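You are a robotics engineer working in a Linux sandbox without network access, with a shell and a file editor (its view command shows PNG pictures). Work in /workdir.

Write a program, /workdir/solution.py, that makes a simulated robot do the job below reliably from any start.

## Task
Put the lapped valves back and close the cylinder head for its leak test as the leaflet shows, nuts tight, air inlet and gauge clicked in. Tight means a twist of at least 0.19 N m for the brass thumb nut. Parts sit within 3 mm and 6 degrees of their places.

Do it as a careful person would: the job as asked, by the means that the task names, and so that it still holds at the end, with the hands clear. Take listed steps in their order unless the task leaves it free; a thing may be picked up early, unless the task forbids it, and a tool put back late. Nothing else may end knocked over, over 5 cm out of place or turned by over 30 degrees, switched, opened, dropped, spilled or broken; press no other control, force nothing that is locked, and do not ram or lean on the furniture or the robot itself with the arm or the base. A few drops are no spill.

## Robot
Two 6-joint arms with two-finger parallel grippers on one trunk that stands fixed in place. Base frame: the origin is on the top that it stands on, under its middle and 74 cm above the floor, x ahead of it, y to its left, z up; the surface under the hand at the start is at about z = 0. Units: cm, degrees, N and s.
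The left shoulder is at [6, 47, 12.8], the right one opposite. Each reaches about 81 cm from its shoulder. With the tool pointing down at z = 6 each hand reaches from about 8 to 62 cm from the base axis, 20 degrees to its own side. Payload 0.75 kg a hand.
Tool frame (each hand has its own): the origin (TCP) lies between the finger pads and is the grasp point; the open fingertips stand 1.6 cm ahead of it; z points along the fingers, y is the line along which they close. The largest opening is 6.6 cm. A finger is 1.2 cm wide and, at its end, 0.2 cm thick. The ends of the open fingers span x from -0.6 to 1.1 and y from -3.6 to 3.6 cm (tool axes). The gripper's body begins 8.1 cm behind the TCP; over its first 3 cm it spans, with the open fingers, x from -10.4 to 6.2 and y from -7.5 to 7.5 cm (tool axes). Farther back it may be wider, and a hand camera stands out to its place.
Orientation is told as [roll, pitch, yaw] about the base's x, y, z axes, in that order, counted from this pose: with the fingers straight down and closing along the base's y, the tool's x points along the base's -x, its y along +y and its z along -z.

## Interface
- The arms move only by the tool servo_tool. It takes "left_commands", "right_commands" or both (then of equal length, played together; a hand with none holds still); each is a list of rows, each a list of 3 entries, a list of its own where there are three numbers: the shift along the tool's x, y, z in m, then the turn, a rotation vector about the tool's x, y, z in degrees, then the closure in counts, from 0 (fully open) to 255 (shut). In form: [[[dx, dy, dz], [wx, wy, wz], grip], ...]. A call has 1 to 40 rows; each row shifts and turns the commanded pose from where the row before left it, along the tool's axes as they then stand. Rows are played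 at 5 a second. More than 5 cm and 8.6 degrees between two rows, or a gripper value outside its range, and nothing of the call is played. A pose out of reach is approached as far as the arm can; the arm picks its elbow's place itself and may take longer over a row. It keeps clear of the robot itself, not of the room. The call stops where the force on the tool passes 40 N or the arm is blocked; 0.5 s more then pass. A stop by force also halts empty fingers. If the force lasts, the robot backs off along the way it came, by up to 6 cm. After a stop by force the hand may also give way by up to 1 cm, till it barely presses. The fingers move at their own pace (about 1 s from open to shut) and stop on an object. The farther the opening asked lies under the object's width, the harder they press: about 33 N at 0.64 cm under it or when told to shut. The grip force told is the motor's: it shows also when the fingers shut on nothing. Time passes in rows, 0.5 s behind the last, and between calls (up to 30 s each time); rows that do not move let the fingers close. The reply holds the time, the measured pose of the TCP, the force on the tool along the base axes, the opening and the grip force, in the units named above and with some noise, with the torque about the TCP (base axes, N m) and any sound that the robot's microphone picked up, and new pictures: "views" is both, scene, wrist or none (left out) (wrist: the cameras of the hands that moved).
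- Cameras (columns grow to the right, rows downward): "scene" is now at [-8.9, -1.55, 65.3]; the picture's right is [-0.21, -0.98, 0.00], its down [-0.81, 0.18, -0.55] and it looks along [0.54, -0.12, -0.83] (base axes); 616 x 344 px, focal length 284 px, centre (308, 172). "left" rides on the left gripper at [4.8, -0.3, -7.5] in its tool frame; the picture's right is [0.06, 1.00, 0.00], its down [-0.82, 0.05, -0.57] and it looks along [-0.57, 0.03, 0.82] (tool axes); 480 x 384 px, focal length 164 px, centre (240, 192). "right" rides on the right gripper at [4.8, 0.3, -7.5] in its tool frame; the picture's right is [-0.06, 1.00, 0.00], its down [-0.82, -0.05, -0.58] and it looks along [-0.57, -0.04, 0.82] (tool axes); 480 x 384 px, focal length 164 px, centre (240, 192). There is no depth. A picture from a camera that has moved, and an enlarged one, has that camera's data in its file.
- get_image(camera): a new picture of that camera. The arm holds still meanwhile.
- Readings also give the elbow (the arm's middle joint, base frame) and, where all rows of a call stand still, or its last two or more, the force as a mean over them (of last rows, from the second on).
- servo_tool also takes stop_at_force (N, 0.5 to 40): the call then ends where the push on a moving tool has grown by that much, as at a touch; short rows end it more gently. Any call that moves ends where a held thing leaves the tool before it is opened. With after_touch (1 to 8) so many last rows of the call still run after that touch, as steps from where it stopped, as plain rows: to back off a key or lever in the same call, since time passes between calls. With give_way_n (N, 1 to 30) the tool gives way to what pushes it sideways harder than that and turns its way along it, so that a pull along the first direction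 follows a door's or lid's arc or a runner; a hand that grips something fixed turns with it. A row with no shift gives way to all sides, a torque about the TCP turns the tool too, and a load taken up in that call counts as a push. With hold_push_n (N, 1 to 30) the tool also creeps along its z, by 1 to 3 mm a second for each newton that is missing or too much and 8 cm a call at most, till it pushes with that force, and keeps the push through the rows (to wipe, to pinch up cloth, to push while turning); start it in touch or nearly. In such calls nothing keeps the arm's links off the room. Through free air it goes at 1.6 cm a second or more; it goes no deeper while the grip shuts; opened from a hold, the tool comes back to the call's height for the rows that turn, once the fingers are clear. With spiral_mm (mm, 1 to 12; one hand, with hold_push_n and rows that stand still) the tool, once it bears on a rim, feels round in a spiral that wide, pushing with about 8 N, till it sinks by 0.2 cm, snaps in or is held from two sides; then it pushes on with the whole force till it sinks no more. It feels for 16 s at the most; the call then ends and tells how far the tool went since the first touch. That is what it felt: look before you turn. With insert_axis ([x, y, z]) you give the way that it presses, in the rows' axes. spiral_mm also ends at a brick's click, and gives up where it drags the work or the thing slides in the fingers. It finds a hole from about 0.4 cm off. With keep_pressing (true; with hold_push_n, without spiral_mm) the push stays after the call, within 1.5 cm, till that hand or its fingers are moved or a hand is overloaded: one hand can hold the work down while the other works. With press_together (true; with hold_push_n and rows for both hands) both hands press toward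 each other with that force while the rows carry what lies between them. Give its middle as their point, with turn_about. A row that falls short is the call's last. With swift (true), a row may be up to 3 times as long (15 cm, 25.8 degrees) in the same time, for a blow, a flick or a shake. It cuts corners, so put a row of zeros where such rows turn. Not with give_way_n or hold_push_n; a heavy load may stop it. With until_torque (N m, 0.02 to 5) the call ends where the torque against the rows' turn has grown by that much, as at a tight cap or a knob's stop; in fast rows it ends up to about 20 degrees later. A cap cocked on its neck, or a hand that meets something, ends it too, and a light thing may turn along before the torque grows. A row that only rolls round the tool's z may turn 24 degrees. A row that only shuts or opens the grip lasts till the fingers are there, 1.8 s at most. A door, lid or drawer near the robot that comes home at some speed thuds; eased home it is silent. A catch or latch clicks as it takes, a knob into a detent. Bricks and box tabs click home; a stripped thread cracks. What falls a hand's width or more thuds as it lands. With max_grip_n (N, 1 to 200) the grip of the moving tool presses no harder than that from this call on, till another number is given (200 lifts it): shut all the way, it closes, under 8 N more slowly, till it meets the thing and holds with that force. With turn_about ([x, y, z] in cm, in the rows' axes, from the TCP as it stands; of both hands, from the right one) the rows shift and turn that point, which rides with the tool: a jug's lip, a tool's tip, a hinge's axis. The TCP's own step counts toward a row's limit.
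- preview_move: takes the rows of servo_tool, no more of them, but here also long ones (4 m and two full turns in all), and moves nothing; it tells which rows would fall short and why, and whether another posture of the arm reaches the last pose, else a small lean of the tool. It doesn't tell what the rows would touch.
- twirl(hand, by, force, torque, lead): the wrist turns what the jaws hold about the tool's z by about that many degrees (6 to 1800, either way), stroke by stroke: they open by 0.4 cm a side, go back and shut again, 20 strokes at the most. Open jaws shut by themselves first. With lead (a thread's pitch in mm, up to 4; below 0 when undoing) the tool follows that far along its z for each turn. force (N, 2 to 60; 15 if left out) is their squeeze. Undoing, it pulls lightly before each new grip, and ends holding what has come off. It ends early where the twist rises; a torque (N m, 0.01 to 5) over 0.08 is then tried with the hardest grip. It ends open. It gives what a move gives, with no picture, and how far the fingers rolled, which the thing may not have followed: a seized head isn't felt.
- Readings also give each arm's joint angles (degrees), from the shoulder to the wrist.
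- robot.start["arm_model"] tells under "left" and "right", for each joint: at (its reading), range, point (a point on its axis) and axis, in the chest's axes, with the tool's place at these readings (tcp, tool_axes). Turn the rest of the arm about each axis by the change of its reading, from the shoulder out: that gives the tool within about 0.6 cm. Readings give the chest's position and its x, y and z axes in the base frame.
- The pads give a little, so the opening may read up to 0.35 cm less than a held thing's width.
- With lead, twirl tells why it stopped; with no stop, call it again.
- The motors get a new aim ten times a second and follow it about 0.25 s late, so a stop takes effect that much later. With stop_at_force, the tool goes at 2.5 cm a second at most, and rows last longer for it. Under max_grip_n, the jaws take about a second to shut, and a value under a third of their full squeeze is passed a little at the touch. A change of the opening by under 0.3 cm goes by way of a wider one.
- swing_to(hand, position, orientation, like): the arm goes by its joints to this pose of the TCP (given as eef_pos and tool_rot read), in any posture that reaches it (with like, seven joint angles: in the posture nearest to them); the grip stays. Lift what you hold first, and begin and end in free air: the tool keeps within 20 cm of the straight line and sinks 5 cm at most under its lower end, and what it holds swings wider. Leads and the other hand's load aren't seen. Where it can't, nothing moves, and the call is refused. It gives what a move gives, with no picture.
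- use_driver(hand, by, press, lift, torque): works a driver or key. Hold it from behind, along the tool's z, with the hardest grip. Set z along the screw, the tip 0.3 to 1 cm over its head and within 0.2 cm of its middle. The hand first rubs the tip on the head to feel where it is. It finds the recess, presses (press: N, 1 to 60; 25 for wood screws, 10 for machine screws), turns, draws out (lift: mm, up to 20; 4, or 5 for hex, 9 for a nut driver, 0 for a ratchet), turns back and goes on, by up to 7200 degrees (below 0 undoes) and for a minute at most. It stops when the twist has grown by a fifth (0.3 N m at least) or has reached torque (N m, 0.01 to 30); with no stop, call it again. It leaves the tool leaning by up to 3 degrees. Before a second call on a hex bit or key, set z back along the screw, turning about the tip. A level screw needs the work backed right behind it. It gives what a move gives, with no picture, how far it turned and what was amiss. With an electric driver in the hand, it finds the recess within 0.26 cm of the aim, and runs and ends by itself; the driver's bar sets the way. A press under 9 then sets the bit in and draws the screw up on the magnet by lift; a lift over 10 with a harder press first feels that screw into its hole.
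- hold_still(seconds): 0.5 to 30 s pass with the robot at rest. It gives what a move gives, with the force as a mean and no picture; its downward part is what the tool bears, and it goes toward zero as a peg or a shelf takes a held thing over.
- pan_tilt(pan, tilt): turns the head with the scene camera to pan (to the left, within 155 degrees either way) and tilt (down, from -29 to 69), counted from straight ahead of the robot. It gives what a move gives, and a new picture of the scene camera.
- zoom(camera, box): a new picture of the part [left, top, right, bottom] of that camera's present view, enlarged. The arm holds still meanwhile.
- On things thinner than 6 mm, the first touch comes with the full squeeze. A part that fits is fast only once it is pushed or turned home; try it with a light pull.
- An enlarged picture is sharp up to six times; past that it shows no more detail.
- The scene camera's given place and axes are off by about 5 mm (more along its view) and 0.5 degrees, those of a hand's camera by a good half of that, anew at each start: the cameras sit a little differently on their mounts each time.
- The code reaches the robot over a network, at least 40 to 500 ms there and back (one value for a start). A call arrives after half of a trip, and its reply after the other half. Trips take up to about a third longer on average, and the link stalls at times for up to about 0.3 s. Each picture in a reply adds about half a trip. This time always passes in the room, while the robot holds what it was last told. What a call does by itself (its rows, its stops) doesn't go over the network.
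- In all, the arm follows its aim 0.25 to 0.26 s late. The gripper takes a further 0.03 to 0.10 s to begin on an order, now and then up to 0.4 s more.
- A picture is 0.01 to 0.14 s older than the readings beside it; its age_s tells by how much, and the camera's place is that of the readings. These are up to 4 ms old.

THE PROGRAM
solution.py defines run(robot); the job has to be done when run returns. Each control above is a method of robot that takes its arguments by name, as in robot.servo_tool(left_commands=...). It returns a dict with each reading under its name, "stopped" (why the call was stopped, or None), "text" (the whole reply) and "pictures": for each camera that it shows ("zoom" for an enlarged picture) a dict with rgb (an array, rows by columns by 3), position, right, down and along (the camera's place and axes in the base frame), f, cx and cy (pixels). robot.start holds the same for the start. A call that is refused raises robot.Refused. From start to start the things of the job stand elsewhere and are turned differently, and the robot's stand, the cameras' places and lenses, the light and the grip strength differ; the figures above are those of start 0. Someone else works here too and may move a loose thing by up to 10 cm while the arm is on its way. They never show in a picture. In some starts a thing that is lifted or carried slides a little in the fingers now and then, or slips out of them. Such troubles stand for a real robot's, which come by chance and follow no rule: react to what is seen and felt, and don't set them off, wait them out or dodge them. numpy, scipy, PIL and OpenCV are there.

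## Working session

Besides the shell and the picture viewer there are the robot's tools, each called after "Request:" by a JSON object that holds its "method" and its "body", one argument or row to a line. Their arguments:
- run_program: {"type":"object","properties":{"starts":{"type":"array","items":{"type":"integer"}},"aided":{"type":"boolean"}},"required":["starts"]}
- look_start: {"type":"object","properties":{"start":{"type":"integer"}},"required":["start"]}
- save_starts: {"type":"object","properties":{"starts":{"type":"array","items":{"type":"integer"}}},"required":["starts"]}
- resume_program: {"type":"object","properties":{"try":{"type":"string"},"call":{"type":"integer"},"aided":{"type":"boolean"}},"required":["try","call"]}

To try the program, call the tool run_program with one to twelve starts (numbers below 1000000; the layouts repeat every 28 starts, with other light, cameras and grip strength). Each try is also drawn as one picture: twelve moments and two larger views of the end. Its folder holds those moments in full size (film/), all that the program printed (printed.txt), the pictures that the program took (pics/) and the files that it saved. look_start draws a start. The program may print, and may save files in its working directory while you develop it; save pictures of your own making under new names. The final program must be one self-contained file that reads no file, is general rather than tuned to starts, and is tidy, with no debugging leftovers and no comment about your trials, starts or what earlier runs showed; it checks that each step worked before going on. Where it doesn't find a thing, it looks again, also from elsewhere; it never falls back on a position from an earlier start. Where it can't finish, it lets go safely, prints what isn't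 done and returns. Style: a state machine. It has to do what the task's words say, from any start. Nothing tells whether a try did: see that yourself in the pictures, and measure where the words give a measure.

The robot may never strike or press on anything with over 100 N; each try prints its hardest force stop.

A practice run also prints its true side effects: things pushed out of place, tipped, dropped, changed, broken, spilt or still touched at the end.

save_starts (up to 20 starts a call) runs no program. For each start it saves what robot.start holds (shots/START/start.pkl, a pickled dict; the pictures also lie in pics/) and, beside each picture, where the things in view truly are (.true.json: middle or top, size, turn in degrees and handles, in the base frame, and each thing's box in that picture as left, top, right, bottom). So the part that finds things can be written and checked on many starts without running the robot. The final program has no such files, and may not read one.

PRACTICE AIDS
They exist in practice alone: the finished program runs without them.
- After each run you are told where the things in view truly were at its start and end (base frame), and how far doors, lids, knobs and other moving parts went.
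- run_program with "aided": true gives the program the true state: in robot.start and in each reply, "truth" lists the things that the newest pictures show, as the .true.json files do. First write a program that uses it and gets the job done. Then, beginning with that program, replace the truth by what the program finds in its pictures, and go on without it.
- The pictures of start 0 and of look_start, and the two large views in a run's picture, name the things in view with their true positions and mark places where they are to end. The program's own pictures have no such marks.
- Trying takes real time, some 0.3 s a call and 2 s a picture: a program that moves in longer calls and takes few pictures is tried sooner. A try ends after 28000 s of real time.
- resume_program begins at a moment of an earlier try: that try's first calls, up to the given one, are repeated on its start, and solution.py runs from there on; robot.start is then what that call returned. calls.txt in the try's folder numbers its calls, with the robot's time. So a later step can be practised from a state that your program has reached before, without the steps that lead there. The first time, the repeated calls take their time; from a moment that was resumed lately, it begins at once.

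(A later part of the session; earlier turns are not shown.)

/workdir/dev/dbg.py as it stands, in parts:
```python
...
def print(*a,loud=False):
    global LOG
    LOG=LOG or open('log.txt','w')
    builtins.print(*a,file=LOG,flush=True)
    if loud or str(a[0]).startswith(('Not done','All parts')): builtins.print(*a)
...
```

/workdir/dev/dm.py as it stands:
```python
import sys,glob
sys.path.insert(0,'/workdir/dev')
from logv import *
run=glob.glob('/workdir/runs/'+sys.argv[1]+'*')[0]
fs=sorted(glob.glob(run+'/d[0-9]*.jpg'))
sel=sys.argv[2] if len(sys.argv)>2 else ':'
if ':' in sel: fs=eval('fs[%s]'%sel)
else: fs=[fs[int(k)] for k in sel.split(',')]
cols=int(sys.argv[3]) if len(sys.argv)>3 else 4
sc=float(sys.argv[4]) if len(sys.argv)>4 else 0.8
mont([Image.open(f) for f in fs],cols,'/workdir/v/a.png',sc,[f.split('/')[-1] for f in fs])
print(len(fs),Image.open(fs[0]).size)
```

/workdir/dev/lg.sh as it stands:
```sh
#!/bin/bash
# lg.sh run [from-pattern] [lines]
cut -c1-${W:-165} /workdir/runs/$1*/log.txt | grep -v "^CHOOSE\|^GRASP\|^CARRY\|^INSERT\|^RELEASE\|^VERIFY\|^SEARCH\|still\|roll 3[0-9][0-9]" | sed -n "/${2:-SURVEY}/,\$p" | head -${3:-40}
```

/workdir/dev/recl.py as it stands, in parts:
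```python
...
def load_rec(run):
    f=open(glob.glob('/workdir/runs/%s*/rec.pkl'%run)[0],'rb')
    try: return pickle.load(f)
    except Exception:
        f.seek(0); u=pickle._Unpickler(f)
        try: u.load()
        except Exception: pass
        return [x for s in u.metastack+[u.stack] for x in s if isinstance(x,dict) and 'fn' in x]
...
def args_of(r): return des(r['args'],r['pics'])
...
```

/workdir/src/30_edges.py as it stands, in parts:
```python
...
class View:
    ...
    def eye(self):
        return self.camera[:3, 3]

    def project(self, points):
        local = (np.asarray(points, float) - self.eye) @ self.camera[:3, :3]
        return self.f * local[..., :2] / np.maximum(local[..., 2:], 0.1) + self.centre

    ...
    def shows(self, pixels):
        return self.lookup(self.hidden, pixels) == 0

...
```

View /workdir/v/a.png

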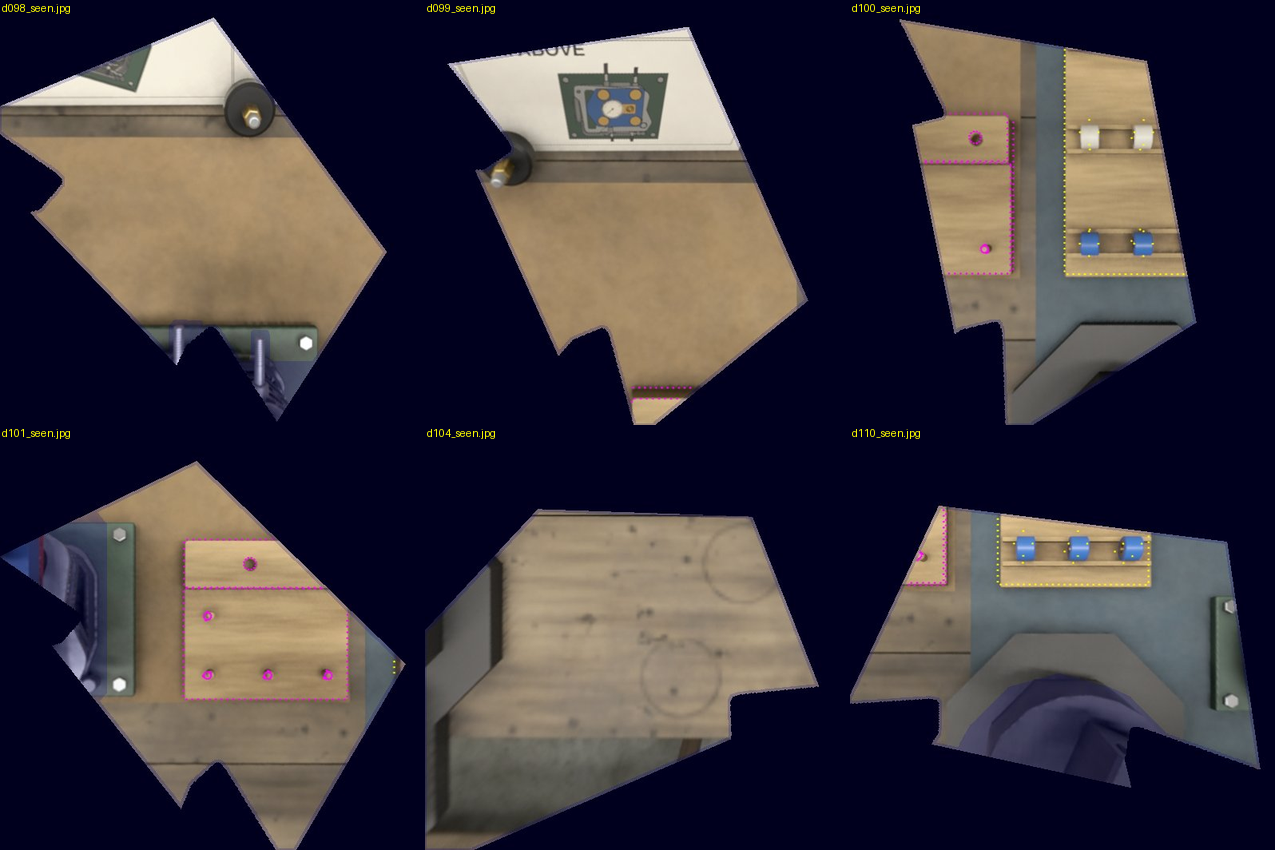

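```bash
cd /workdir && cat src/55_bench.py src/80_plan.py
```

```text
# --------------------------------------------------------------------------------------------
# The bench: what stands where, and ways for the arms between it
# --------------------------------------------------------------------------------------------

WORK_AREA = (-4.0, 61.0, -68.0, 38.0)
LEAFLET_FOOT, LEAFLET_SLOPE, LEAFLET_TOP = 54.6, 0.3, 27.5
UNSEEN_HEIGHT, TALLEST_PART, UNCALIBRATED = 6.5, 5.2, 2.5
ROBOT_FEET = [Thing(ARM_BASES, pose(at * [1, 1, 0])) for at in SHOULDERS.values()] + [Thing(MASTS, pose())]
ROBOT_BODIES = [Thing(SHOULDER_KIND, pose(at * [1, 1, 0])) for at in SHOULDERS.values()] + [Thing(MAST_FEET, pose())]
PARKED = {"right": np.array([-40, -22, 88, 0, 110, 0.0]), "left": np.array([25, -22, 88, 0, 110, 0.0])}


class Bench:
    """All that is known of the bench. Fitted things have their poses in the head's frame.

    doubt tells for each of a grid of spots how likely an unknown part is to lie there;
    losses are the places round which a part has gone missing.
    """

    def __init__(self):
        self.head = None
        self.boards, self.loose, self.fitted, self.mistakes, self.losses = [], [], [], [], []
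        self.leaflets = np.array(WORK_AREA[2:]), np.full(2, LEAFLET_FOOT)
        x, y = np.meshgrid(np.arange(-2, 56, 2.0), np.arange(-66, 36, 2.0))
        self.spots = np.stack([x, y, np.ones_like(x)], -1)
        self.doubt = np.ones_like(x)

    def fixed(self):
        """The head with all that is on it."""
        return ([Thing(CASTINGS, self.head)] + [Thing(STUDS_KIND, self.head @ pose([x, y, 0])) for x, y in STUDS]
                + [Thing(thing.kind, self.head @ thing.pose) for thing in self.fitted])

    def obstacles(self, without=None, margin=0.0):
        parts = [thing for kind in PARTS for thing in self.candidates(kind) if thing is not without]
        return Obstacles(self.fixed() + self.boards + parts, self.leaflets, margin)

    def assembly(self):
        return Group([HEAD] + [(thing.kind.shape, thing.pose) for thing in self.fitted if thing.kind not in VALVES],
                     [UNDER_DECK])

    def missing(self, kind):
        return kind.count - sum(thing.kind is kind for thing in self.fitted)

    def candidates(self, kind):
        """The likeliest loose things of a kind, no more than there can be."""
        things = sorted((thing for thing in self.loose if thing.kind is kind), key=lambda thing: -thing.merit)
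        return things[:self.missing(kind)]

    def name_valves(self):
        """From afar the valves look alike: the likelier one keeps its name, the other gets the one left."""
        names = [kind for kind in VALVES if self.missing(kind)]
        for thing in sorted((t for t in self.loose if t.kind in VALVES), key=lambda t: -t.merit)[:len(names)]:
            thing.kind = thing.kind if thing.kind in names else names[0]
            names.remove(thing.kind)

    def correct(self, thing, seen):
        """Take over what a close look has found; the scene camera erred alike on the things round about."""
        shift = (seen.middle - thing.middle) * [1, 1, 0]
        if not thing.near and np.linalg.norm(shift) < 1.2:
            for other in self.loose + self.boards:
                if not other.near and np.linalg.norm(other.middle - thing.middle) < 14:
                    other.move_to(shifted(other.pose, 0.8 * shift))
        thing.kind, thing.merit, thing.near = seen.kind, 0.5 + seen.merit, True
        thing.move_to(seen.pose)
        self.name_valves()

    def place_of(self, seat):
        """A seat's pose in the head's frame; the ports go with the plate as it has come to lie."""
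        plates = [thing.pose for thing in self.fitted if thing.kind is PLATES and seat.kind in PLUGS]
        return shifted(plates[0], -EZ * plates[0][2, 3]) @ seat.pose if plates else seat.pose

    def support(self, point):
        """Height of the board under a point, or that of the bench top."""
        column = np.c_[np.tile(point[:2], (70, 1)), np.arange(70) * 0.05]
        return max([0.0] + [column[board.distance(column) < 0.02, 2].max(initial=0) for board in self.boards])

    def solids(self):
        return [Thing(CASTINGS, self.head)] + ROBOT_BODIES

    def hides(self, points, eye):
        """Which points the head or the robot hides from an eye."""
        return np.any([solid.kind.shape.blocks(apply(solid.into, points), apply(solid.into, eye)) for solid in self.solids()], 0)

    def possible(self, points):
        """Where a part may be: on this job's stretch of the bench or near a loss, and not inside anything."""
        x, y, _ = points.T
        near = [(x > 1) & (np.abs(y - self.head[1, 3]) < 39)] + [np.hypot(x - at[0], y - at[1]) < 18 for at in self.losses]
        return (np.any(near, 0) & (x < np.interp(y, *self.leaflets))
                & (np.min([solid.distance(points) for solid in self.solids()], 0) > 0))

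    def suspect(self, point, radius, weight):
        self.doubt += weight * (np.linalg.norm(self.spots[..., :2] - point[:2], axis=-1) < radius)

    def lose(self, point, radius):
        self.losses.append(point)
        self.suspect(point, radius, 2.0)
        self.suspect(point, 2.5 * radius, 0.3)

    def most_doubtful(self):
        """The middle of the stretch of bench where a look promises most."""
        spots = self.spots.reshape(-1, 3)
        possible = self.possible(spots)
        doubt = cv2.GaussianBlur(self.doubt * possible.reshape(self.doubt.shape), (0, 0), 2.5, borderType=cv2.BORDER_CONSTANT)
        return spots[np.argmax(doubt.ravel() * possible)] * [1, 1, 0]


class Obstacles:
    """What the arms keep clear of, by an extra margin while an arm is not calibrated."""

    def __init__(self, things, leaflets, margin=0.0):
        self.things, self.leaflets, self.margin = things, leaflets, margin

    def leaflet_distance(self, points):
        x, y, z = points.T
        return corner_distance((np.interp(y, *self.leaflets) + LEAFLET_SLOPE * z - x) * 0.95, z - LEAFLET_TOP)

    def clearance(self, points, pads, floor=0.0):
        """Least distance from padded points to the bench top, the leaflets and the things; 2.5 at most."""
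        least = min(2.5, (np.minimum(points[:, 2] - floor, self.leaflet_distance(points)) - pads).min())
        return nearest(points, pads, self.things, least)

    def arm_clearance(self, hand, q, gap, load=None, floor=0.0):
        """Clearance of an arm at these joint angles; load is a thing with its pose in the tool frame."""
        carried = np.zeros((0, 3)) if load is None else apply(load.pose, load.kind.skin)
        gripper, links = np.vstack([finger_points(gap), carried, HAND_POINTS]), hand.links(q)
        pads = np.r_[np.zeros(len(gripper) - len(HAND_POINTS)), np.full(len(HAND_POINTS), 0.4)]
        free = self.clearance(np.vstack([apply(hand.tool_at(q), gripper), links]),
                              np.r_[pads, np.full(len(links), 3.5)] + self.margin, floor)
        return nearest(apply(forward(hand.side, q), gripper), pads + hand.wariness, ROBOT_FEET, free)


def nearest(points, pads, things, least):
    """Distance from padded points to the nearest of the things, if under least."""
    low, high = points.min(0) - pads.max(), points.max(0) + pads.max()
    for thing in things:
        reach = thing.kind.radius + least
        if np.linalg.norm(np.clip(thing.middle, low, high) - thing.middle) < reach:
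            near = np.linalg.norm(points - thing.middle, axis=1) - pads < reach
            least = min(least, (thing.distance(points[near]) - pads[near]).min()) if near.any() else least
    return float(least)


def raised(hand, q, slant):
    """Joint angles on a way up, at first with a slant: straight while that is in reach, then by the shoulder."""
    way = [q]
    for k in range(12):
        tool = hand.tool_at(way[-1])
        onward = hand.joints_for(shifted(tool, 2 * unit(EZ + slant * (k < 4))))
        if joint_margin(onward) < min(4, joint_margin(q)) or np.abs(onward - way[-1]).max() > 12:
            out = np.linalg.norm((tool[:3, 3] - SHOULDERS[hand.side])[:2])
            onward = way[-1] - np.eye(6)[1] * np.degrees(2.0 / max(out, 20))
        way.append(onward)
    return way


def between(a, b, pace=4.0):
    """Joint angles from a to b, the tool going by about pace cm from one to the next."""
    sweep_length = np.abs(b - a) @ [0.8, 0.8, 0.6, 0.35, 0.35, 0.0]
    count = int(max(sweep_length * 0.7 / pace, np.abs(b - a)[3:].sum() / 7.5)) + 1
    return list(np.linspace(a, b, count + 1)[1:])


def route(hand, goal, obstacles, load=None):
    """A way in joint angles that rises, crosses over everything and comes down."""
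    gap = hand.gap if load is not None else FULL_GAP

    def free(q, floor):
        return obstacles.arm_clearance(hand, q, gap, load, floor)

    def climb(q):
        back = -hand.tool_at(q)[:3, 2] * [1, 1, 0]
        ways = []
        for slant in [0 * EZ, back, 3 * back] + [0.7 * level(angle) for angle in range(0, 360, 60)]:
            way = raised(hand, q, slant)
            ways.append((min(free(p, -9) + 0.1 * k for k, p in enumerate(way[1:9])) - 0.3 * np.linalg.norm(slant), way))
            if ways[-1][0] > 0.8:
                break
        way = max(ways, key=lambda entry: entry[0])[1]
        return way, next((k for k, p in enumerate(way) if free(p, UNSEEN_HEIGHT) > 1.2), len(way) - 1)

    (up, first), (down, last) = climb(hand.q), climb(goal)
    for more in (0, 1, 2, 4, 6, 9, 12):
        a, b = min(first + more, len(up) - 1), min(last + more, len(down) - 1)
        if all(free(q, UNSEEN_HEIGHT - 1) > 1.0 for q in between(up[a], down[b], 2.5)):
            return up[1:a + 1] + between(up[a], down[b]) + down[:b][::-1]
    a, b = min(first + 3, len(up) - 1), min(last + 3, len(down) - 1)
    stops = [up[a]] + [np.r_[q[0], -25, 85, 0, 100, q[5]] for q in (hand.q, goal)] + [down[b]]
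    return up[1:a + 1] + [q for start, end in zip(stops, stops[1:]) for q in between(start, end)] + down[:b][::-1]
# --------------------------------------------------------------------------------------------
# Planning: which hand takes a thing, and how, so that it can also put it in its place
# --------------------------------------------------------------------------------------------


class Seat:
    """A place for a part, in the head's frame.

    heights, over that place: where the hand looks before it goes in, where the part is lined up,
    where it first meets what guides it, and the highest and lowest at which it is let go.
    leans: the least, best and greatest lean of the hand from the part's axis.
    evidence: the share of the part's edges that must show when it is there.
    """

    def __init__(self, name, kind, placed, heights, leans, pad=PAD_MIDDLE, grips=None):
        self.name, self.kind, self.pose, self.leans, self.pad, self.grips = name, kind, placed, leans, pad, grips
        self.look, self.hover, self.entry, self.highest, self.lowest = heights
        self.evidence = 0.3 if kind in (DOWELS, NUTS, *PLUGS) else 0.5

    def holds(self, thing):
        leans = [lean for lean in np.arange(-135, 136, 7.5) if self.leans[0] <= lean <= self.leans[2]]
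        return self.kind.holds(thing.pose, leans, self.pad, self.grips)

    def lean_cost(self, hold):
        if self.leans[1] is None:
            return 0
        foot_hidden = self.kind is GAUGES and 15 <= hold.lean <= 45
        return min(((hold.lean - self.leans[1]) / 25) ** 2, 2 + abs(hold.lean) / 60) + foot_hidden


VALVE_HEIGHTS, PORT_HEIGHTS = (8.0, 4.9, 4.0, 3.3, 2.1), (2.1, 1.5, 1.1, 0, 0)
SEATS = ([Seat("large valve", LARGE, pose([1.35, 0.3, -7.6]), VALVE_HEIGHTS, (35, 60, 100), grips=1),
          Seat("small valve", SMALL, pose([-1.25, 0.3, -7.6]), VALVE_HEIGHTS, (35, 60, 100), grips=1)]
         + [Seat(f"dowel {k + 1}", DOWELS, pose([x, y, -0.7]), (4.3, 3.7, 3.3, 2.4, 1.2), (-10, 18, 55))
            for k, (x, y) in enumerate(DOWEL_STUDS)]
         + [Seat("seal", SEALS, pose(), (3.65, 3.05, 2.6, 1.2, 0.6), (-30, 8, 50)),
            Seat("plate", PLATES, pose([0, 0, 0.3]), (3.4, 2.8, 2.3, 0, 0), (-20, 0, 30))]
         + [Seat(f"thumb nut {k + 1}", NUTS, pose([x, y, 1.5]), (2.1, 1.5, 1.1, 0.7, 0.7), (0, 0, 0), 0.1, 1)
            for k, (x, y) in enumerate(STUDS)]
         + [Seat("air inlet", INLETS, pose([*PORTS[0], 2.0]), PORT_HEIGHTS, (-45, 5, 100)),
            Seat("gauge", GAUGES, pose([*PORTS[1], 2.0]), PORT_HEIGHTS, (-45, 0, 100))])
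LOOK_BACK, BARRED, DETOUR = 6.0, 50.0, 4.0


class Plan:
    def __init__(self, cost, hand, thing, hold, seat):
        self.cost, self.hand, self.thing, self.hold, self.seat = cost, hand, thing, hold, seat


def cheapest(plans):
    return min((plan for plan in plans if plan is not None), key=lambda plan: plan.cost, default=None)


def backed(tool, distance):
    return tool @ pose([0, 0, -distance])


def lifted(tool):
    return shifted(backed(tool, 1.5), 0.7 * EZ)


def open_gap(width):
    return min(width + 1.4, FULL_GAP)


def passage_cost(hand, stops, obstacles):
    """What it costs to pass through these (tool pose, gap); over BARRED where that cannot be done."""
    joints = [hand.joints_for(tool) for tool, _ in stops]
    margin = min(joint_margin(q) for q in joints)
    if margin < 3 or np.abs(np.diff(joints, axis=0)).max(initial=0) > 45:
        return BARRED + 3 + max(3 - margin, 0)
    free = 2.5
    for q, (tool, gap) in zip(joints, stops):
        free = min(free, obstacles.arm_clearance(hand, q, gap, floor=-0.35))
        if free < 0.12 or apply(tool, finger_points(gap))[:, 2].min() < 0.05:
            return BARRED + 2 + 10 * max(0.12 - free, 0)
    posture = (joints[0][3] / 110) ** 2 + (joints[0][5] / 220) ** 2 + 0.05 * max(45 - joints[0][2], 0)
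    return 4 * max(0.7 - free, 0) + 0.2 * max(1.5 - free, 0) + 0.08 * max(15 - margin, 0) + posture


def take_cost(hand, thing, hold, obstacles):
    tool, gap = thing.pose @ hold.tool, open_gap(hold.width)
    if thing.kind.shape.distance(apply(hold.tool, finger_points(hold.width + 0.5))).min() < 0.08:
        return BARRED
    stops = [(tool, gap), (backed(tool, 1.5), gap), (backed(tool, 3.5), gap), (backed(tool, LOOK_BACK), FULL_GAP),
             (lifted(tool), hold.width)]
    return passage_cost(hand, stops, obstacles)


def best_fitting(hand, seat, grip, width, head, obstacles):
    """The cheapest way to seat a part that has the tool at pose grip: (cost, spin, height to let go at)."""
    best = np.inf, 0, seat.highest
    for spin in range(0, 360, 15) if seat.kind.round else (0,):
        tool = head @ seat.pose @ flat(0, 0, 0, spin) @ grip
        askew = 6 * tool[2, 1] ** 2
        for height in np.arange(seat.lowest, seat.highest + 0.01, 0.3):
            low = shifted(tool, EZ * height)
            stops = [(low, min(width + 0.7, FULL_GAP)), (shifted(tool, EZ * seat.entry), width),
                     (shifted(tool, EZ * (seat.look + 1)), width), (backed(low, 2), min(width + 0.7, FULL_GAP))]
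            extra = askew + 0.7 * (height - seat.lowest)
            if extra >= best[0]:
                break
            best = min(best, (passage_cost(hand, stops, obstacles) + extra, spin, height))
    return best


def direct_plan(hands, thing, seat, head, obstacles, bound=BARRED):
    """The cheapest plan under a bound that takes the thing straight to a seat, or None."""
    best, fittings = None, {}
    options = [(hold.cost + seat.lean_cost(hold) + 2 * (hand.side == "left"), hand, hold)
               for hold in seat.holds(thing) for hand in hands]
    for cost, hand, hold in sorted(options, key=lambda option: option[0]):
        if cost + min([fitting for fitting in fittings.values() if best] or [0]) >= bound:
            break
        key = hand.side, hold.style if thing.kind.round else id(hold)
        if cost + fittings.get(key, 0) < bound:
            cost += take_cost(hand, thing, hold, obstacles)
            if cost < bound and key not in fittings:
                fittings[key] = best_fitting(hand, seat, hold.tool, hold.width, head, obstacles)[0]
            if cost + fittings.get(key, 0) < bound:
                bound = cost + fittings[key]
                best = Plan(bound, hand, thing, hold, seat)
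    return best


def free_spot(bench, kind, side, obstacles):
    """A spot of bare bench top in front of the robot, handy for that side's arm and for the right one."""
    spots = np.array([[x, y, 1.0] for x in np.arange(9, 19, 1.5) for y in np.arange(-30, 12, 1.5)])
    room = np.min([thing.distance(spots) for thing in obstacles.things + ROBOT_FEET], 0) - kind.radius
    headroom = np.min([thing.distance(spots + 8 * EZ) for thing in (obstacles.things[0], ROBOT_FEET[2])], 0)
    reach = [np.linalg.norm((spots - SHOULDERS[arm])[:, :2], axis=1) for arm in (side, "right")]
    return spots[np.argmax(np.minimum(room, 4) + 0.4 * np.minimum(headroom, 13)
                           - 0.2 * sum(np.maximum(np.abs(r - 38) - 10, 0) for r in reach))] * [1, 1, 0]


def bench_seat(bench, kind, placed):
    return Seat("bench", kind, inverse(bench.head) @ placed, (2.0, 1.0, 0, 0, 0), (-135, None, 135))


def way_station(bench, hand, load, width):
    """The handiest place on the bench to lay down what a hand holds."""
    kind, obstacles = load.kind, bench.obstacles()
    spot = free_spot(bench, kind, hand.side, obstacles)
    seats = [bench_seat(bench, kind, flat(*spot, angle) @ kind.lying(tilt))
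             for tilt in kind.tilts if tilt in (0, 90) or kind in VALVES for angle in range(-135, 181, 45)]
    return min(seats, key=lambda seat: best_fitting(hand, seat, load.into, width, bench.head, obstacles)[0])


def stopovers(bench, thing, seat, hands, obstacles):
    """Places on the bench for a part on its way to a seat, each with what the rest of the way costs."""
    kind, found = thing.kind, []
    tilts = [tilt for tilt in kind.tilts if kind in VALVES or tilt == 0 or tilt == 90 and thing.tilt > 45]
    for hand, tilt in itertools.product(hands, tilts):
        spot = free_spot(bench, kind, hand.side, obstacles)
        for angle in (0,) if kind.round and tilt == 0 else range(-135, -44, 45) if kind.round else range(0, 360, 45):
            placed = flat(*spot, angle) @ kind.lying(tilt)
            onward = direct_plan(hands[:1], Thing(kind, placed), seat, bench.head, obstacles, 12)
            helps = tilt == 90 and (thing.tilt > 120 or np.linalg.norm(thing.middle - spot) > 6)
            rest = onward.cost if onward else 12 if helps else None
            if rest is not None:
                found.append((rest, hand, bench_seat(bench, kind, placed)))
    return sorted(found, key=lambda entry: entry[0])


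def plan_for(hands, thing, seat, bench):
    """The best first move that brings a thing toward a seat: straight there, or by way of the bench."""
    obstacles = bench.obstacles(thing)
    best = direct_plan(hands, thing, seat, bench.head, obstacles)
    if best is not None and best.cost < 2 * DETOUR:
        return best
    for rest, hand, stop in stopovers(bench, thing, seat, hands, obstacles):
        bound = (BARRED if best is None else best.cost) - rest - DETOUR
        plan = direct_plan([hand], thing, stop, bench.head, obstacles, bound)
        if plan is not None:
            plan.cost += rest + DETOUR
            best = plan
    return best
```

```bash
cd /workdir && W=260 dev/lg.sh 032_start155 SURVEY 40; cat dev/recl.py; python3 dev/dm.py 032_start155 1,9,10,11,12,13,14,15,16,17,18,19 4 0.6
```

```text
SURVEY t=0 c=0 real=0
   seen seal [38.03 4.98 1.35] t0 0.84 | plate [45.00 -26.40 1.40] t0 0.81 | large valve [14.77 -3.94 0.75] t79 0.54 | air inlet [40.50 -6.92 2.15] t0 0.63 | thumb nut [40.86 -16.91 1.60] t0 0.63 | thumb nut [38.63 -43.40 1.60] t0 0.63 | gauge [40.07 -34.35 2.
CALIBRATE t=4 c=16 real=72
   cal right 3 8 rms 0.95 [-1.01 -0.53 -0.37 4.21 0.93 -1.35 0.11 0.01 0.28 -0.26 0.19 0.20 0.23 -0.22 -0.05 0.14 -0.28 -0.13 -0.15] [186.5 178.5 169. ]
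   seen plate [45.41 -26.40 1.40] t0 0.75 | thumb nut [41.06 -16.73 1.60] t0 0.81 leaf 53.5 d1
   plan large valve [14.77 -3.94 0.75] -> large valve right lean 75 z6.7 depth 0.80 cost 1.7
APPROACH t=72 c=38 real=125
   look large valve d [-0.34 -0.02 0.01] z 0.76 tilt 82 merit 0.43 d2
   plan large valve [14.43 -3.97 0.76] -> large valve right lean 75 z6.7 depth 0.55 cost 2.0
APPROACH t=84 c=40 real=132
   look large valve d [0.02 -0.02 -0.03] z 0.73 tilt 82 merit 0.51 d3
   look2 True [0.00 0.02 -0.02] 0.54  true[0.64 -0.13 -0.00] d4
   at [-0.19 -0.06 0.02] [-0.40 2.10 6.00]
   line off [-0.30 0.17 -0.53 -0.53 -0.54 0.10] lag [0.01 -0.62 -0.70 -0.02 -0.08 -0.01] [0.07 0.45 0.37 0.25 0.27 0.06]
   held [0.02 0.01 0.05] [0.05 0.23 0.20] 0.58 gap 2.35  true[0.59 -0.16 0.15] d5
   held [-0.01 0.01 0.03] [0.04 0.17 0.14] 0.74 gap 2.35  true[0.53 -0.29 -0.11] d6
   site [0.03 0.01 0.05 -0.15 -0.04 0.18] 0.79 n106 d7
   trim [0.09 -0.02 4.50] tilt 0.8 F [2.00 -0.20 3.80] 
   sunk [-0.10 -0.02 3.50] tilt 1.2 F [3.00 -0.10 5.00] 
   down 2.1 [-0.06 0.10 2.07] tilt 0.1 F [2.70 0.20 3.50] 
   line off [0.48 0.17 -0.19 -0.97 0.35 -0.33] lag [0.01 -0.63 -0.67 -0.02 -0.08 -0.01] [0.08 0.45 0.37 0.25 0.27 0.08]
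   fitted [0.01 -0.02 -0.04 -0.05 0.04 0.00] 0.75  true[0.45 -0.28 -0.03] d8
Fitted: large valve
   seen  leaf 53.5 d9
   seen seal [37.99 5.27 1.35] t0 0.94 leaf 53.5 d10
   seen small valve [14.13 -40.76 0.66] t82 0.38 leaf 53.5 d11
   seen  leaf 53.5 d12
   seen thumb nut [39.12 -43.48 1.60] t0 0.72 | thumb nut [34.18 -49.17 1.60] t0 0.64 leaf 53.5 d13
   seen  leaf 53.5 d14
   seen dowel [12.55 -14.60 1.00] t0 0.63 leaf 53.5 d15
   seen thumb nut [41.07 -16.75 1.60] t0 0.67 | air inlet [40.69 -6.63 2.15] t0 0.57 leaf 53.5 d16
   seen thumb nut [48.60 -41.12 1.60] t0 0.71 | gauge [40.42 -34.40 2.09] t90 0.52 leaf 53.5 d17
   seen thumb nut [34.42 -49.13 1.60] t0 0.71 leaf 53.5 d18
   seen dowel [21.46 12.38 1.00] t0 0.51 | small valve [30.31 14.51 1.16] t83 0.31 leaf 53.5 d19
   seen  leaf 53.5 d20
   seen  leaf 53.5 d21
   seen  leaf 53.5 d22
   seen  leaf 53.5 d23
   seen  leaf 53.5 d24
   seen thumb nut [41.11 -16.74 1.60] t0 0.72 leaf 53.5 d25
# loader for rec.pkl of runs >= 030
from lib import *
import pickle
KN={k.name:k for k in PARTS+BOARDS+[DECKS,CASTINGS]}
def load_rec(run):
    f=open(glob.glob('/workdir/runs/%s*/rec.pkl'%run)[0],'rb')
    try: return pickle.load(f)
    except Exception:
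        f.seek(0); u=pickle._Unpickler(f)
        try: u.load()
        except Exception: pass
        return [x for s in u.metastack+[u.stack] for x in s if isinstance(x,dict) and 'fn' in x]
START=pickle.load(open('/workdir/shots/0/start.pkl','rb'))
class Replay:
    start=START
    def __init__(s,pics): s.pics=list(pics)
    def zoom(s,**k):
        p=dict(s.pics.pop(0)); p['rgb']=cv2.imdecode(p['rgb'],-1); return {'pictures':{'zoom':p}}
def des(x,pics=()):
    if isinstance(x,list): return [des(v,pics) for v in x]
    if not isinstance(x,tuple): return x
    t=x[0]
    if t=='T': return Thing(KN[x[1]],x[2].copy(),x[3],x[4])
    if t=='K': return KN[x[1]]
    if t=='B':
        b=Bench(); vars(b).update({k:des(v) for k,v in x[1].items()}); b.mistakes=[m for m in b.mistakes if isinstance(m,Thing)]; return b
    if t=='H':
        h=Hand(Replay(pics),x[1]); h.q,h.errors,h.white=x[2].copy(),x[3].copy(),x[5]; h.reply=dict(START); h.reply[x[1]+'_finger_gap']=x[4]; return h
    if t=='O':
        o=Hold.__new__(Hold); vars(o).update(x[1]); return o
    if t=='V':
        return View(dict(rgb=cv2.imdecode(x[1],-1),f=x[3],cx=x[4][0]+.5,cy=x[4][1]+.5),x[5],cv2.imdecode(x[2],-1))
    if t=='U': return tuple(des(v) for v in x[1])
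def args_of(r): return des(r['args'],r['pics'])
def runs(*pre): return sorted(os.path.basename(os.path.dirname(f)) for p in pre for f in glob.glob('/workdir/runs/%s*/rec.pkl'%p))
import os
12 (532, 532)
```

View /workdir/v/a.png

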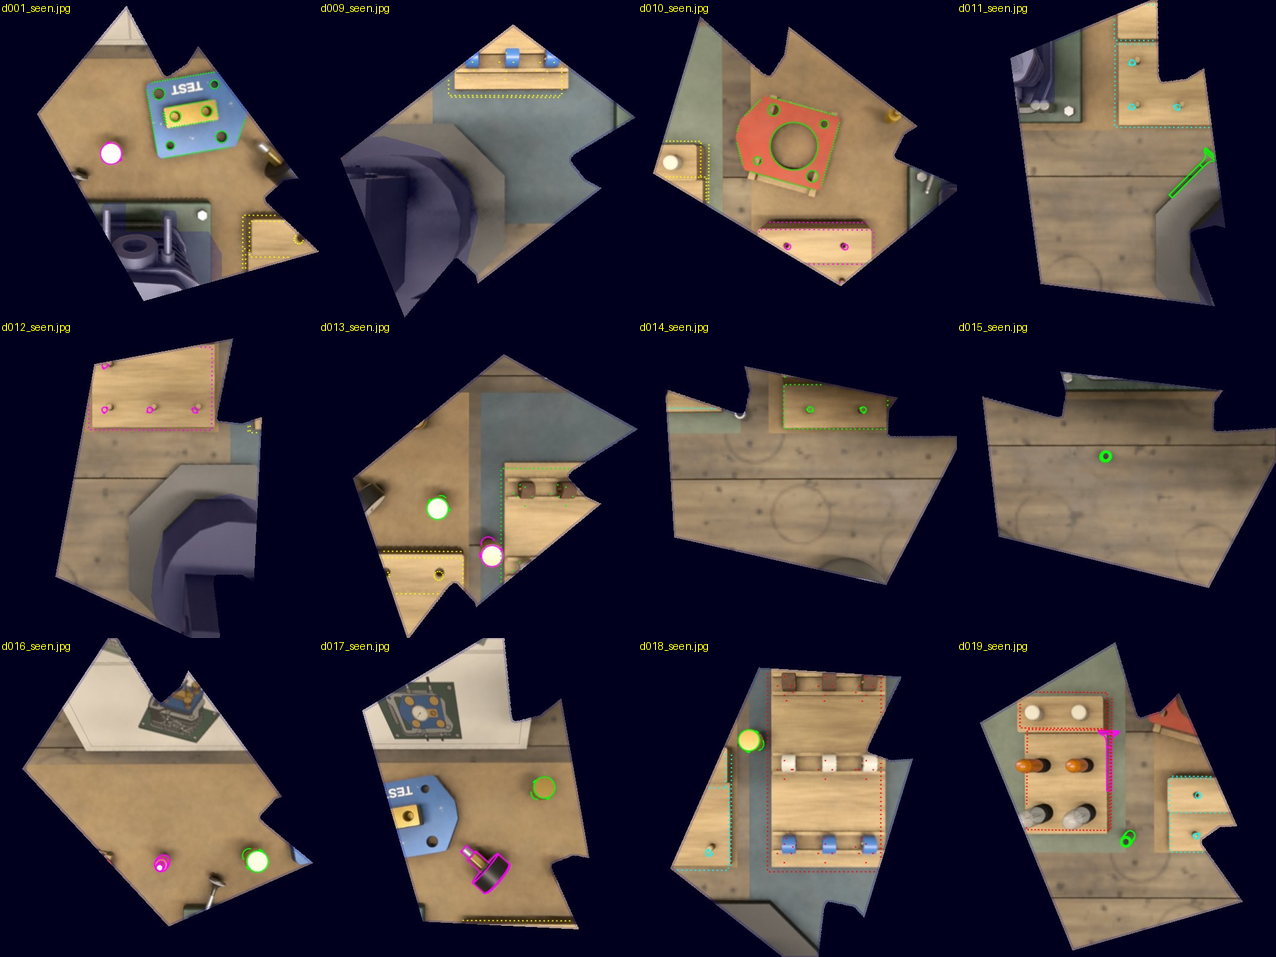

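```bash
cd /workdir && cat > dev/s1.py <<'E'
from recl import *
R=load_rec('032_start155')
ims=[]
for i,r in enumerate(R):
    if r['fn']!='take_in': continue
    a=args_of(r); bench,view,white,near=a
    p=np.array([[36.5,-12.3,1.2]])+np.array([[0,0,0],[3,0,0],[-3,0,0],[0,2,0],[0,-2,0]])
    s=view.shows(view.project(p))
    if s.sum()>=3:
        c=view.project(p[0]).astype(int)
        im=view.rgb.copy(); im[view.hidden>0]=(im[view.hidden>0]*0.5).astype(np.uint8)
        im=cv2.copyMakeBorder(im,120,120,120,120,0)[c[1]:c[1]+240,c[0]:c[0]+240].copy()
        cv2.putText(im,str(i),(3,15),0,0.5,(255,255,0)); ims.append(im); print(i,s.astype(int),view.eye.round(0))
while len(ims)%5: ims.append(ims[0]*0)
cv2.imwrite('/workdir/v/a.png',np.vstack([np.hstack(ims[k:k+5]) for k in range(0,len(ims),5)])[...,::-1])
E
cd dev && python3 s1.py; cat ../src/65_survey.py; sed -n 1,45p ../src/60_sight.py
```

```text
27 [1 1 0 1 0] [ 46. -10.  27.]
45 [1 1 0 0 1] [ 40. -24.  26.]
73 [1 1 1 1 1] [ 39. -14.  26.]
# --------------------------------------------------------------------------------------------
# Overviews: enlarged pictures joined into one that looks straight down
# --------------------------------------------------------------------------------------------

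MARGIN, DENSITY = 90, 14
STRAIGHT_DOWN = np.array([-EY, -EX, -EZ]).T


def lens_matrix(f, centre):
    return np.array([[f, 0, centre[0]], [0, f, centre[1]], [0, 0, 1]])


def tiles(lens, camera, area, height, density):
    """Boxes of a camera's picture that cover an area (x0, x1, y0, y1) with density pixels a cm."""
    size = np.array(lens["rgb"].shape[1::-1], float)
    x, y = np.meshgrid(np.linspace(*area[:2], 40), np.linspace(*area[2:], 40))
    local = apply(inverse(camera), np.c_[x.ravel(), y.ravel(), np.full(x.size, height)])
    local = local[local[:, 2] > 1]
    pixels = lens["f"] * local[:, :2] / local[:, 2:] + [lens["cx"], lens["cy"]]
    inside = ((pixels > 0) & (pixels < size)).all(1)
    pixels, depths, boxes = pixels[inside], local[inside, 2], []
    top, bottom = (pixels[:, 1].min(), pixels[:, 1].max()) if len(pixels) else (0, 0)
    while top < bottom - 2:
        depth = depths[np.abs(pixels[:, 1] - top) < size[1] / 4].mean()
        span = size / np.clip(density * depth / lens["f"], 1, 6)
        top = min(top, size[1] - span[1])
        columns = pixels[np.abs(pixels[:, 1] - top - span[1] / 2) < span[1] / 2 + 2, 0]
        count = max(int(np.ceil(np.ptp(columns) / (0.98 * span[0]) - 0.15)), 1)
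        middles = (columns.min() + columns.max()) / 2 + (np.arange(count) - (count - 1) / 2) * 0.98 * span[0]
        for left in np.clip(middles - span[0] / 2, 0, size[0] - span[0]):
            boxes.append([left, top, min(left + span[0], size[0]), min(top + span[1], size[1])])
        top += 0.97 * span[1] if top + span[1] < size[1] else size[1]
    return boxes


def mosaic(views, area, height, density=DENSITY):
    """One view, straight down from where these were taken, of an area at this height."""
    eye, size = views[0].eye, (int(density * (area[3] - area[2])), int(density * (area[1] - area[0])))
    whole = {"f": density * (eye[2] - height), "cx": density * (area[3] - eye[1]), "cy": density * (area[1] - eye[0])}
    to_rays = STRAIGHT_DOWN @ np.linalg.inv(lens_matrix(whole["f"], (whole["cx"] - 0.5, whole["cy"] - 0.5)))
    total, weight = np.zeros((size[1], size[0], 3), np.float32), np.zeros((size[1], size[0]), np.float32)
    for view in views:
        warp = lens_matrix(view.f, view.centre) @ view.camera[:3, :3].T @ to_rays
        rgb, share = (cv2.warpPerspective(image, warp, size, flags=cv2.INTER_LINEAR | cv2.WARP_INVERSE_MAP)
                      for image in (view.rgb, 1 - view.hidden.astype(np.float32)))
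        share = (share > 0.99).astype(np.float32)
        total += rgb * share[..., None]
        weight += share
    whole["rgb"] = np.rint(total / np.maximum(weight, 1)[..., None]).astype(np.uint8)
    return View(whole, pose(eye, STRAIGHT_DOWN), cv2.dilate((weight == 0).astype(np.uint8), np.ones((7, 7))))


def matches(view, edges, tint, kind, posture, headings):
    """Slide a thing in one posture over a mosaic, patch by patch; the best places as (score, pose).

    edges and tint are maps of half the mosaic's size.
    """
    edges, tint = padded(edges, MARGIN), padded(tint, MARGIN)
    middle = apply(posture, kind.middle)
    drop = view.eye[2] - middle[2]
    rise = apply(posture, kind.shape.edges(apply(inverse(posture), middle + [-20, 0, 40]))[0])[:, 2].std()
    span = int(np.clip(0.11 * view.f / max(rise, 0.1), 24, 240))
    size, found = np.array(edges.shape[:0:-1]) - 2 * MARGIN, []
    counts = np.ceil(size / span).astype(int)
    half = np.ceil(size / counts / 2).astype(int)
    for cell in itertools.product(*map(range, counts)):
        centre = (2 * np.array(cell) + 1) * half
        (x0, y0), (x1, y1) = centre - half + MARGIN, centre + half + MARGIN
        if (tint[y0:y1, x0:x1] > 0.5).sum() < 4:
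            continue
        spot = view.on_plane(2 * centre, middle[2])
        best, which = np.zeros(2 * half[::-1], np.float32), np.zeros(2 * half[::-1], int)
        poses = [flat(*spot[:2], 0, angle) @ shifted(posture, -middle * [1, 1, 0]) for angle in headings]
        for k, placed in enumerate(poses):
            points, tangents, _ = kind.shape.edges(apply(inverse(placed), view.eye))
            keep = np.linspace(0, len(points) - 1, min(len(points), 64)).astype(int)
            pixels = view.project(apply(placed, points[keep]))
            along = view.project(apply(placed, points[keep] + 0.01 * tangents[keep])) - pixels
            bins = np.rint(np.arctan2(along[:, 0], -along[:, 1]) * View.BINS / np.pi).astype(int) % View.BINS
            score = slid([edges[b] for b in bins], pixels, half)
            score *= 0.2 + slid(itertools.repeat(tint), view.project(apply(placed, kind.inside)), half)
            which[score > best] = k
            np.maximum(best, score, out=best)
        peaks = (best == cv2.dilate(best, np.ones((9, 9)))) & (best > 0.12)
        for y, x in zip(*np.nonzero(peaks)):
            shift = STRAIGHT_DOWN[:, :2] @ ([x, y] - half) * 2 * drop / view.f
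            found.append((float(best[y, x]), shifted(poses[which[y, x]], shift)))
    return found


def slid(maps, pixels, half):
    """The mean of the maps at these pixels, for every shift up to half."""
    total = np.zeros(2 * half[::-1], np.float32)
    for layer, (x, y) in zip(maps, np.rint(pixels / 2).astype(int) + MARGIN - half):
        piece = layer[max(y, 0):y + 2 * half[1], max(x, 0):x + 2 * half[0]]
        if piece.shape == total.shape:
            total += piece
    return total / len(pixels)
# --------------------------------------------------------------------------------------------
# Looking with the hands' cameras, and calibrating the arms by it
# --------------------------------------------------------------------------------------------


def zoom_box(lens, camera, points, most=6.0):
    """The part of a camera's picture that takes in these points."""
    size = np.array(lens["rgb"].shape[1::-1], float)
    local = apply(inverse(camera), points)
    pixels = np.clip(lens["f"] * local[:, :2] / np.maximum(local[:, 2:], 0.5) + [lens["cx"], lens["cy"]], 0, size)
    span = size * np.clip((np.ptp(pixels, axis=0) / size).max(), 1 / most, 1)
    corner = np.clip((pixels.min(0) + pixels.max(0) - span) / 2, 0, size - span)
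    return np.r_[corner, np.minimum(corner + span, size)].tolist()


def surround(points, margin):
    return np.vstack([points + margin * step for step in np.vstack([np.eye(3), -np.eye(3)])])


def snapshot(hand, points, most=5.0):
    """A picture of these points by the hand's camera, with the fingers left out."""
    box_ = zoom_box(hand.robot.start["pictures"][hand.side], hand.tool @ hand.mount(), points, most)
    picture = hand.robot.zoom(camera=hand.side, box=box_)["pictures"]["zoom"]
    hand.q = hand.picture_joints(picture)
    view = View(picture, hand.tool @ hand.mount())
    for side, corners in itertools.product((1, -1), FINGER_SHADOWS):
        finger = (corners + EY * max(hand.gap, 0) / 2) * [1, side, 1]
        view.hide(apply(hand.tool, finger), 0.03 * view.scale_at(hand.tool[:3, 3]) + 2)
    return view


def locate(shape, guesses, views, stiffness, radius, count=3):
    """The best fit of a shape within radius cm of one of the guesses, and the share of its edges found."""
    view, starts = views[-1], []
    for guess in guesses:
        pixels = radius * view.scale_at(guess[:3, 3])
        slack = int(np.clip(pixels / 14, 1, 4))
        starts += [(score, start, guess) for score, start in sweep(shape, guess, view, pixels + 2, slack, count)]
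    best = guesses[0], 0.0
    for _, start, guess in sorted(starts, key=lambda entry: -entry[0])[:count + 1]:
        reaches = (2 * slack + 2, 1.5 * slack + 2, 3, 3, 2.5, 2)
        best = max(best, fit(shape, start, views, stiffness, reaches, guess), key=lambda result: result[1])
    return best
```

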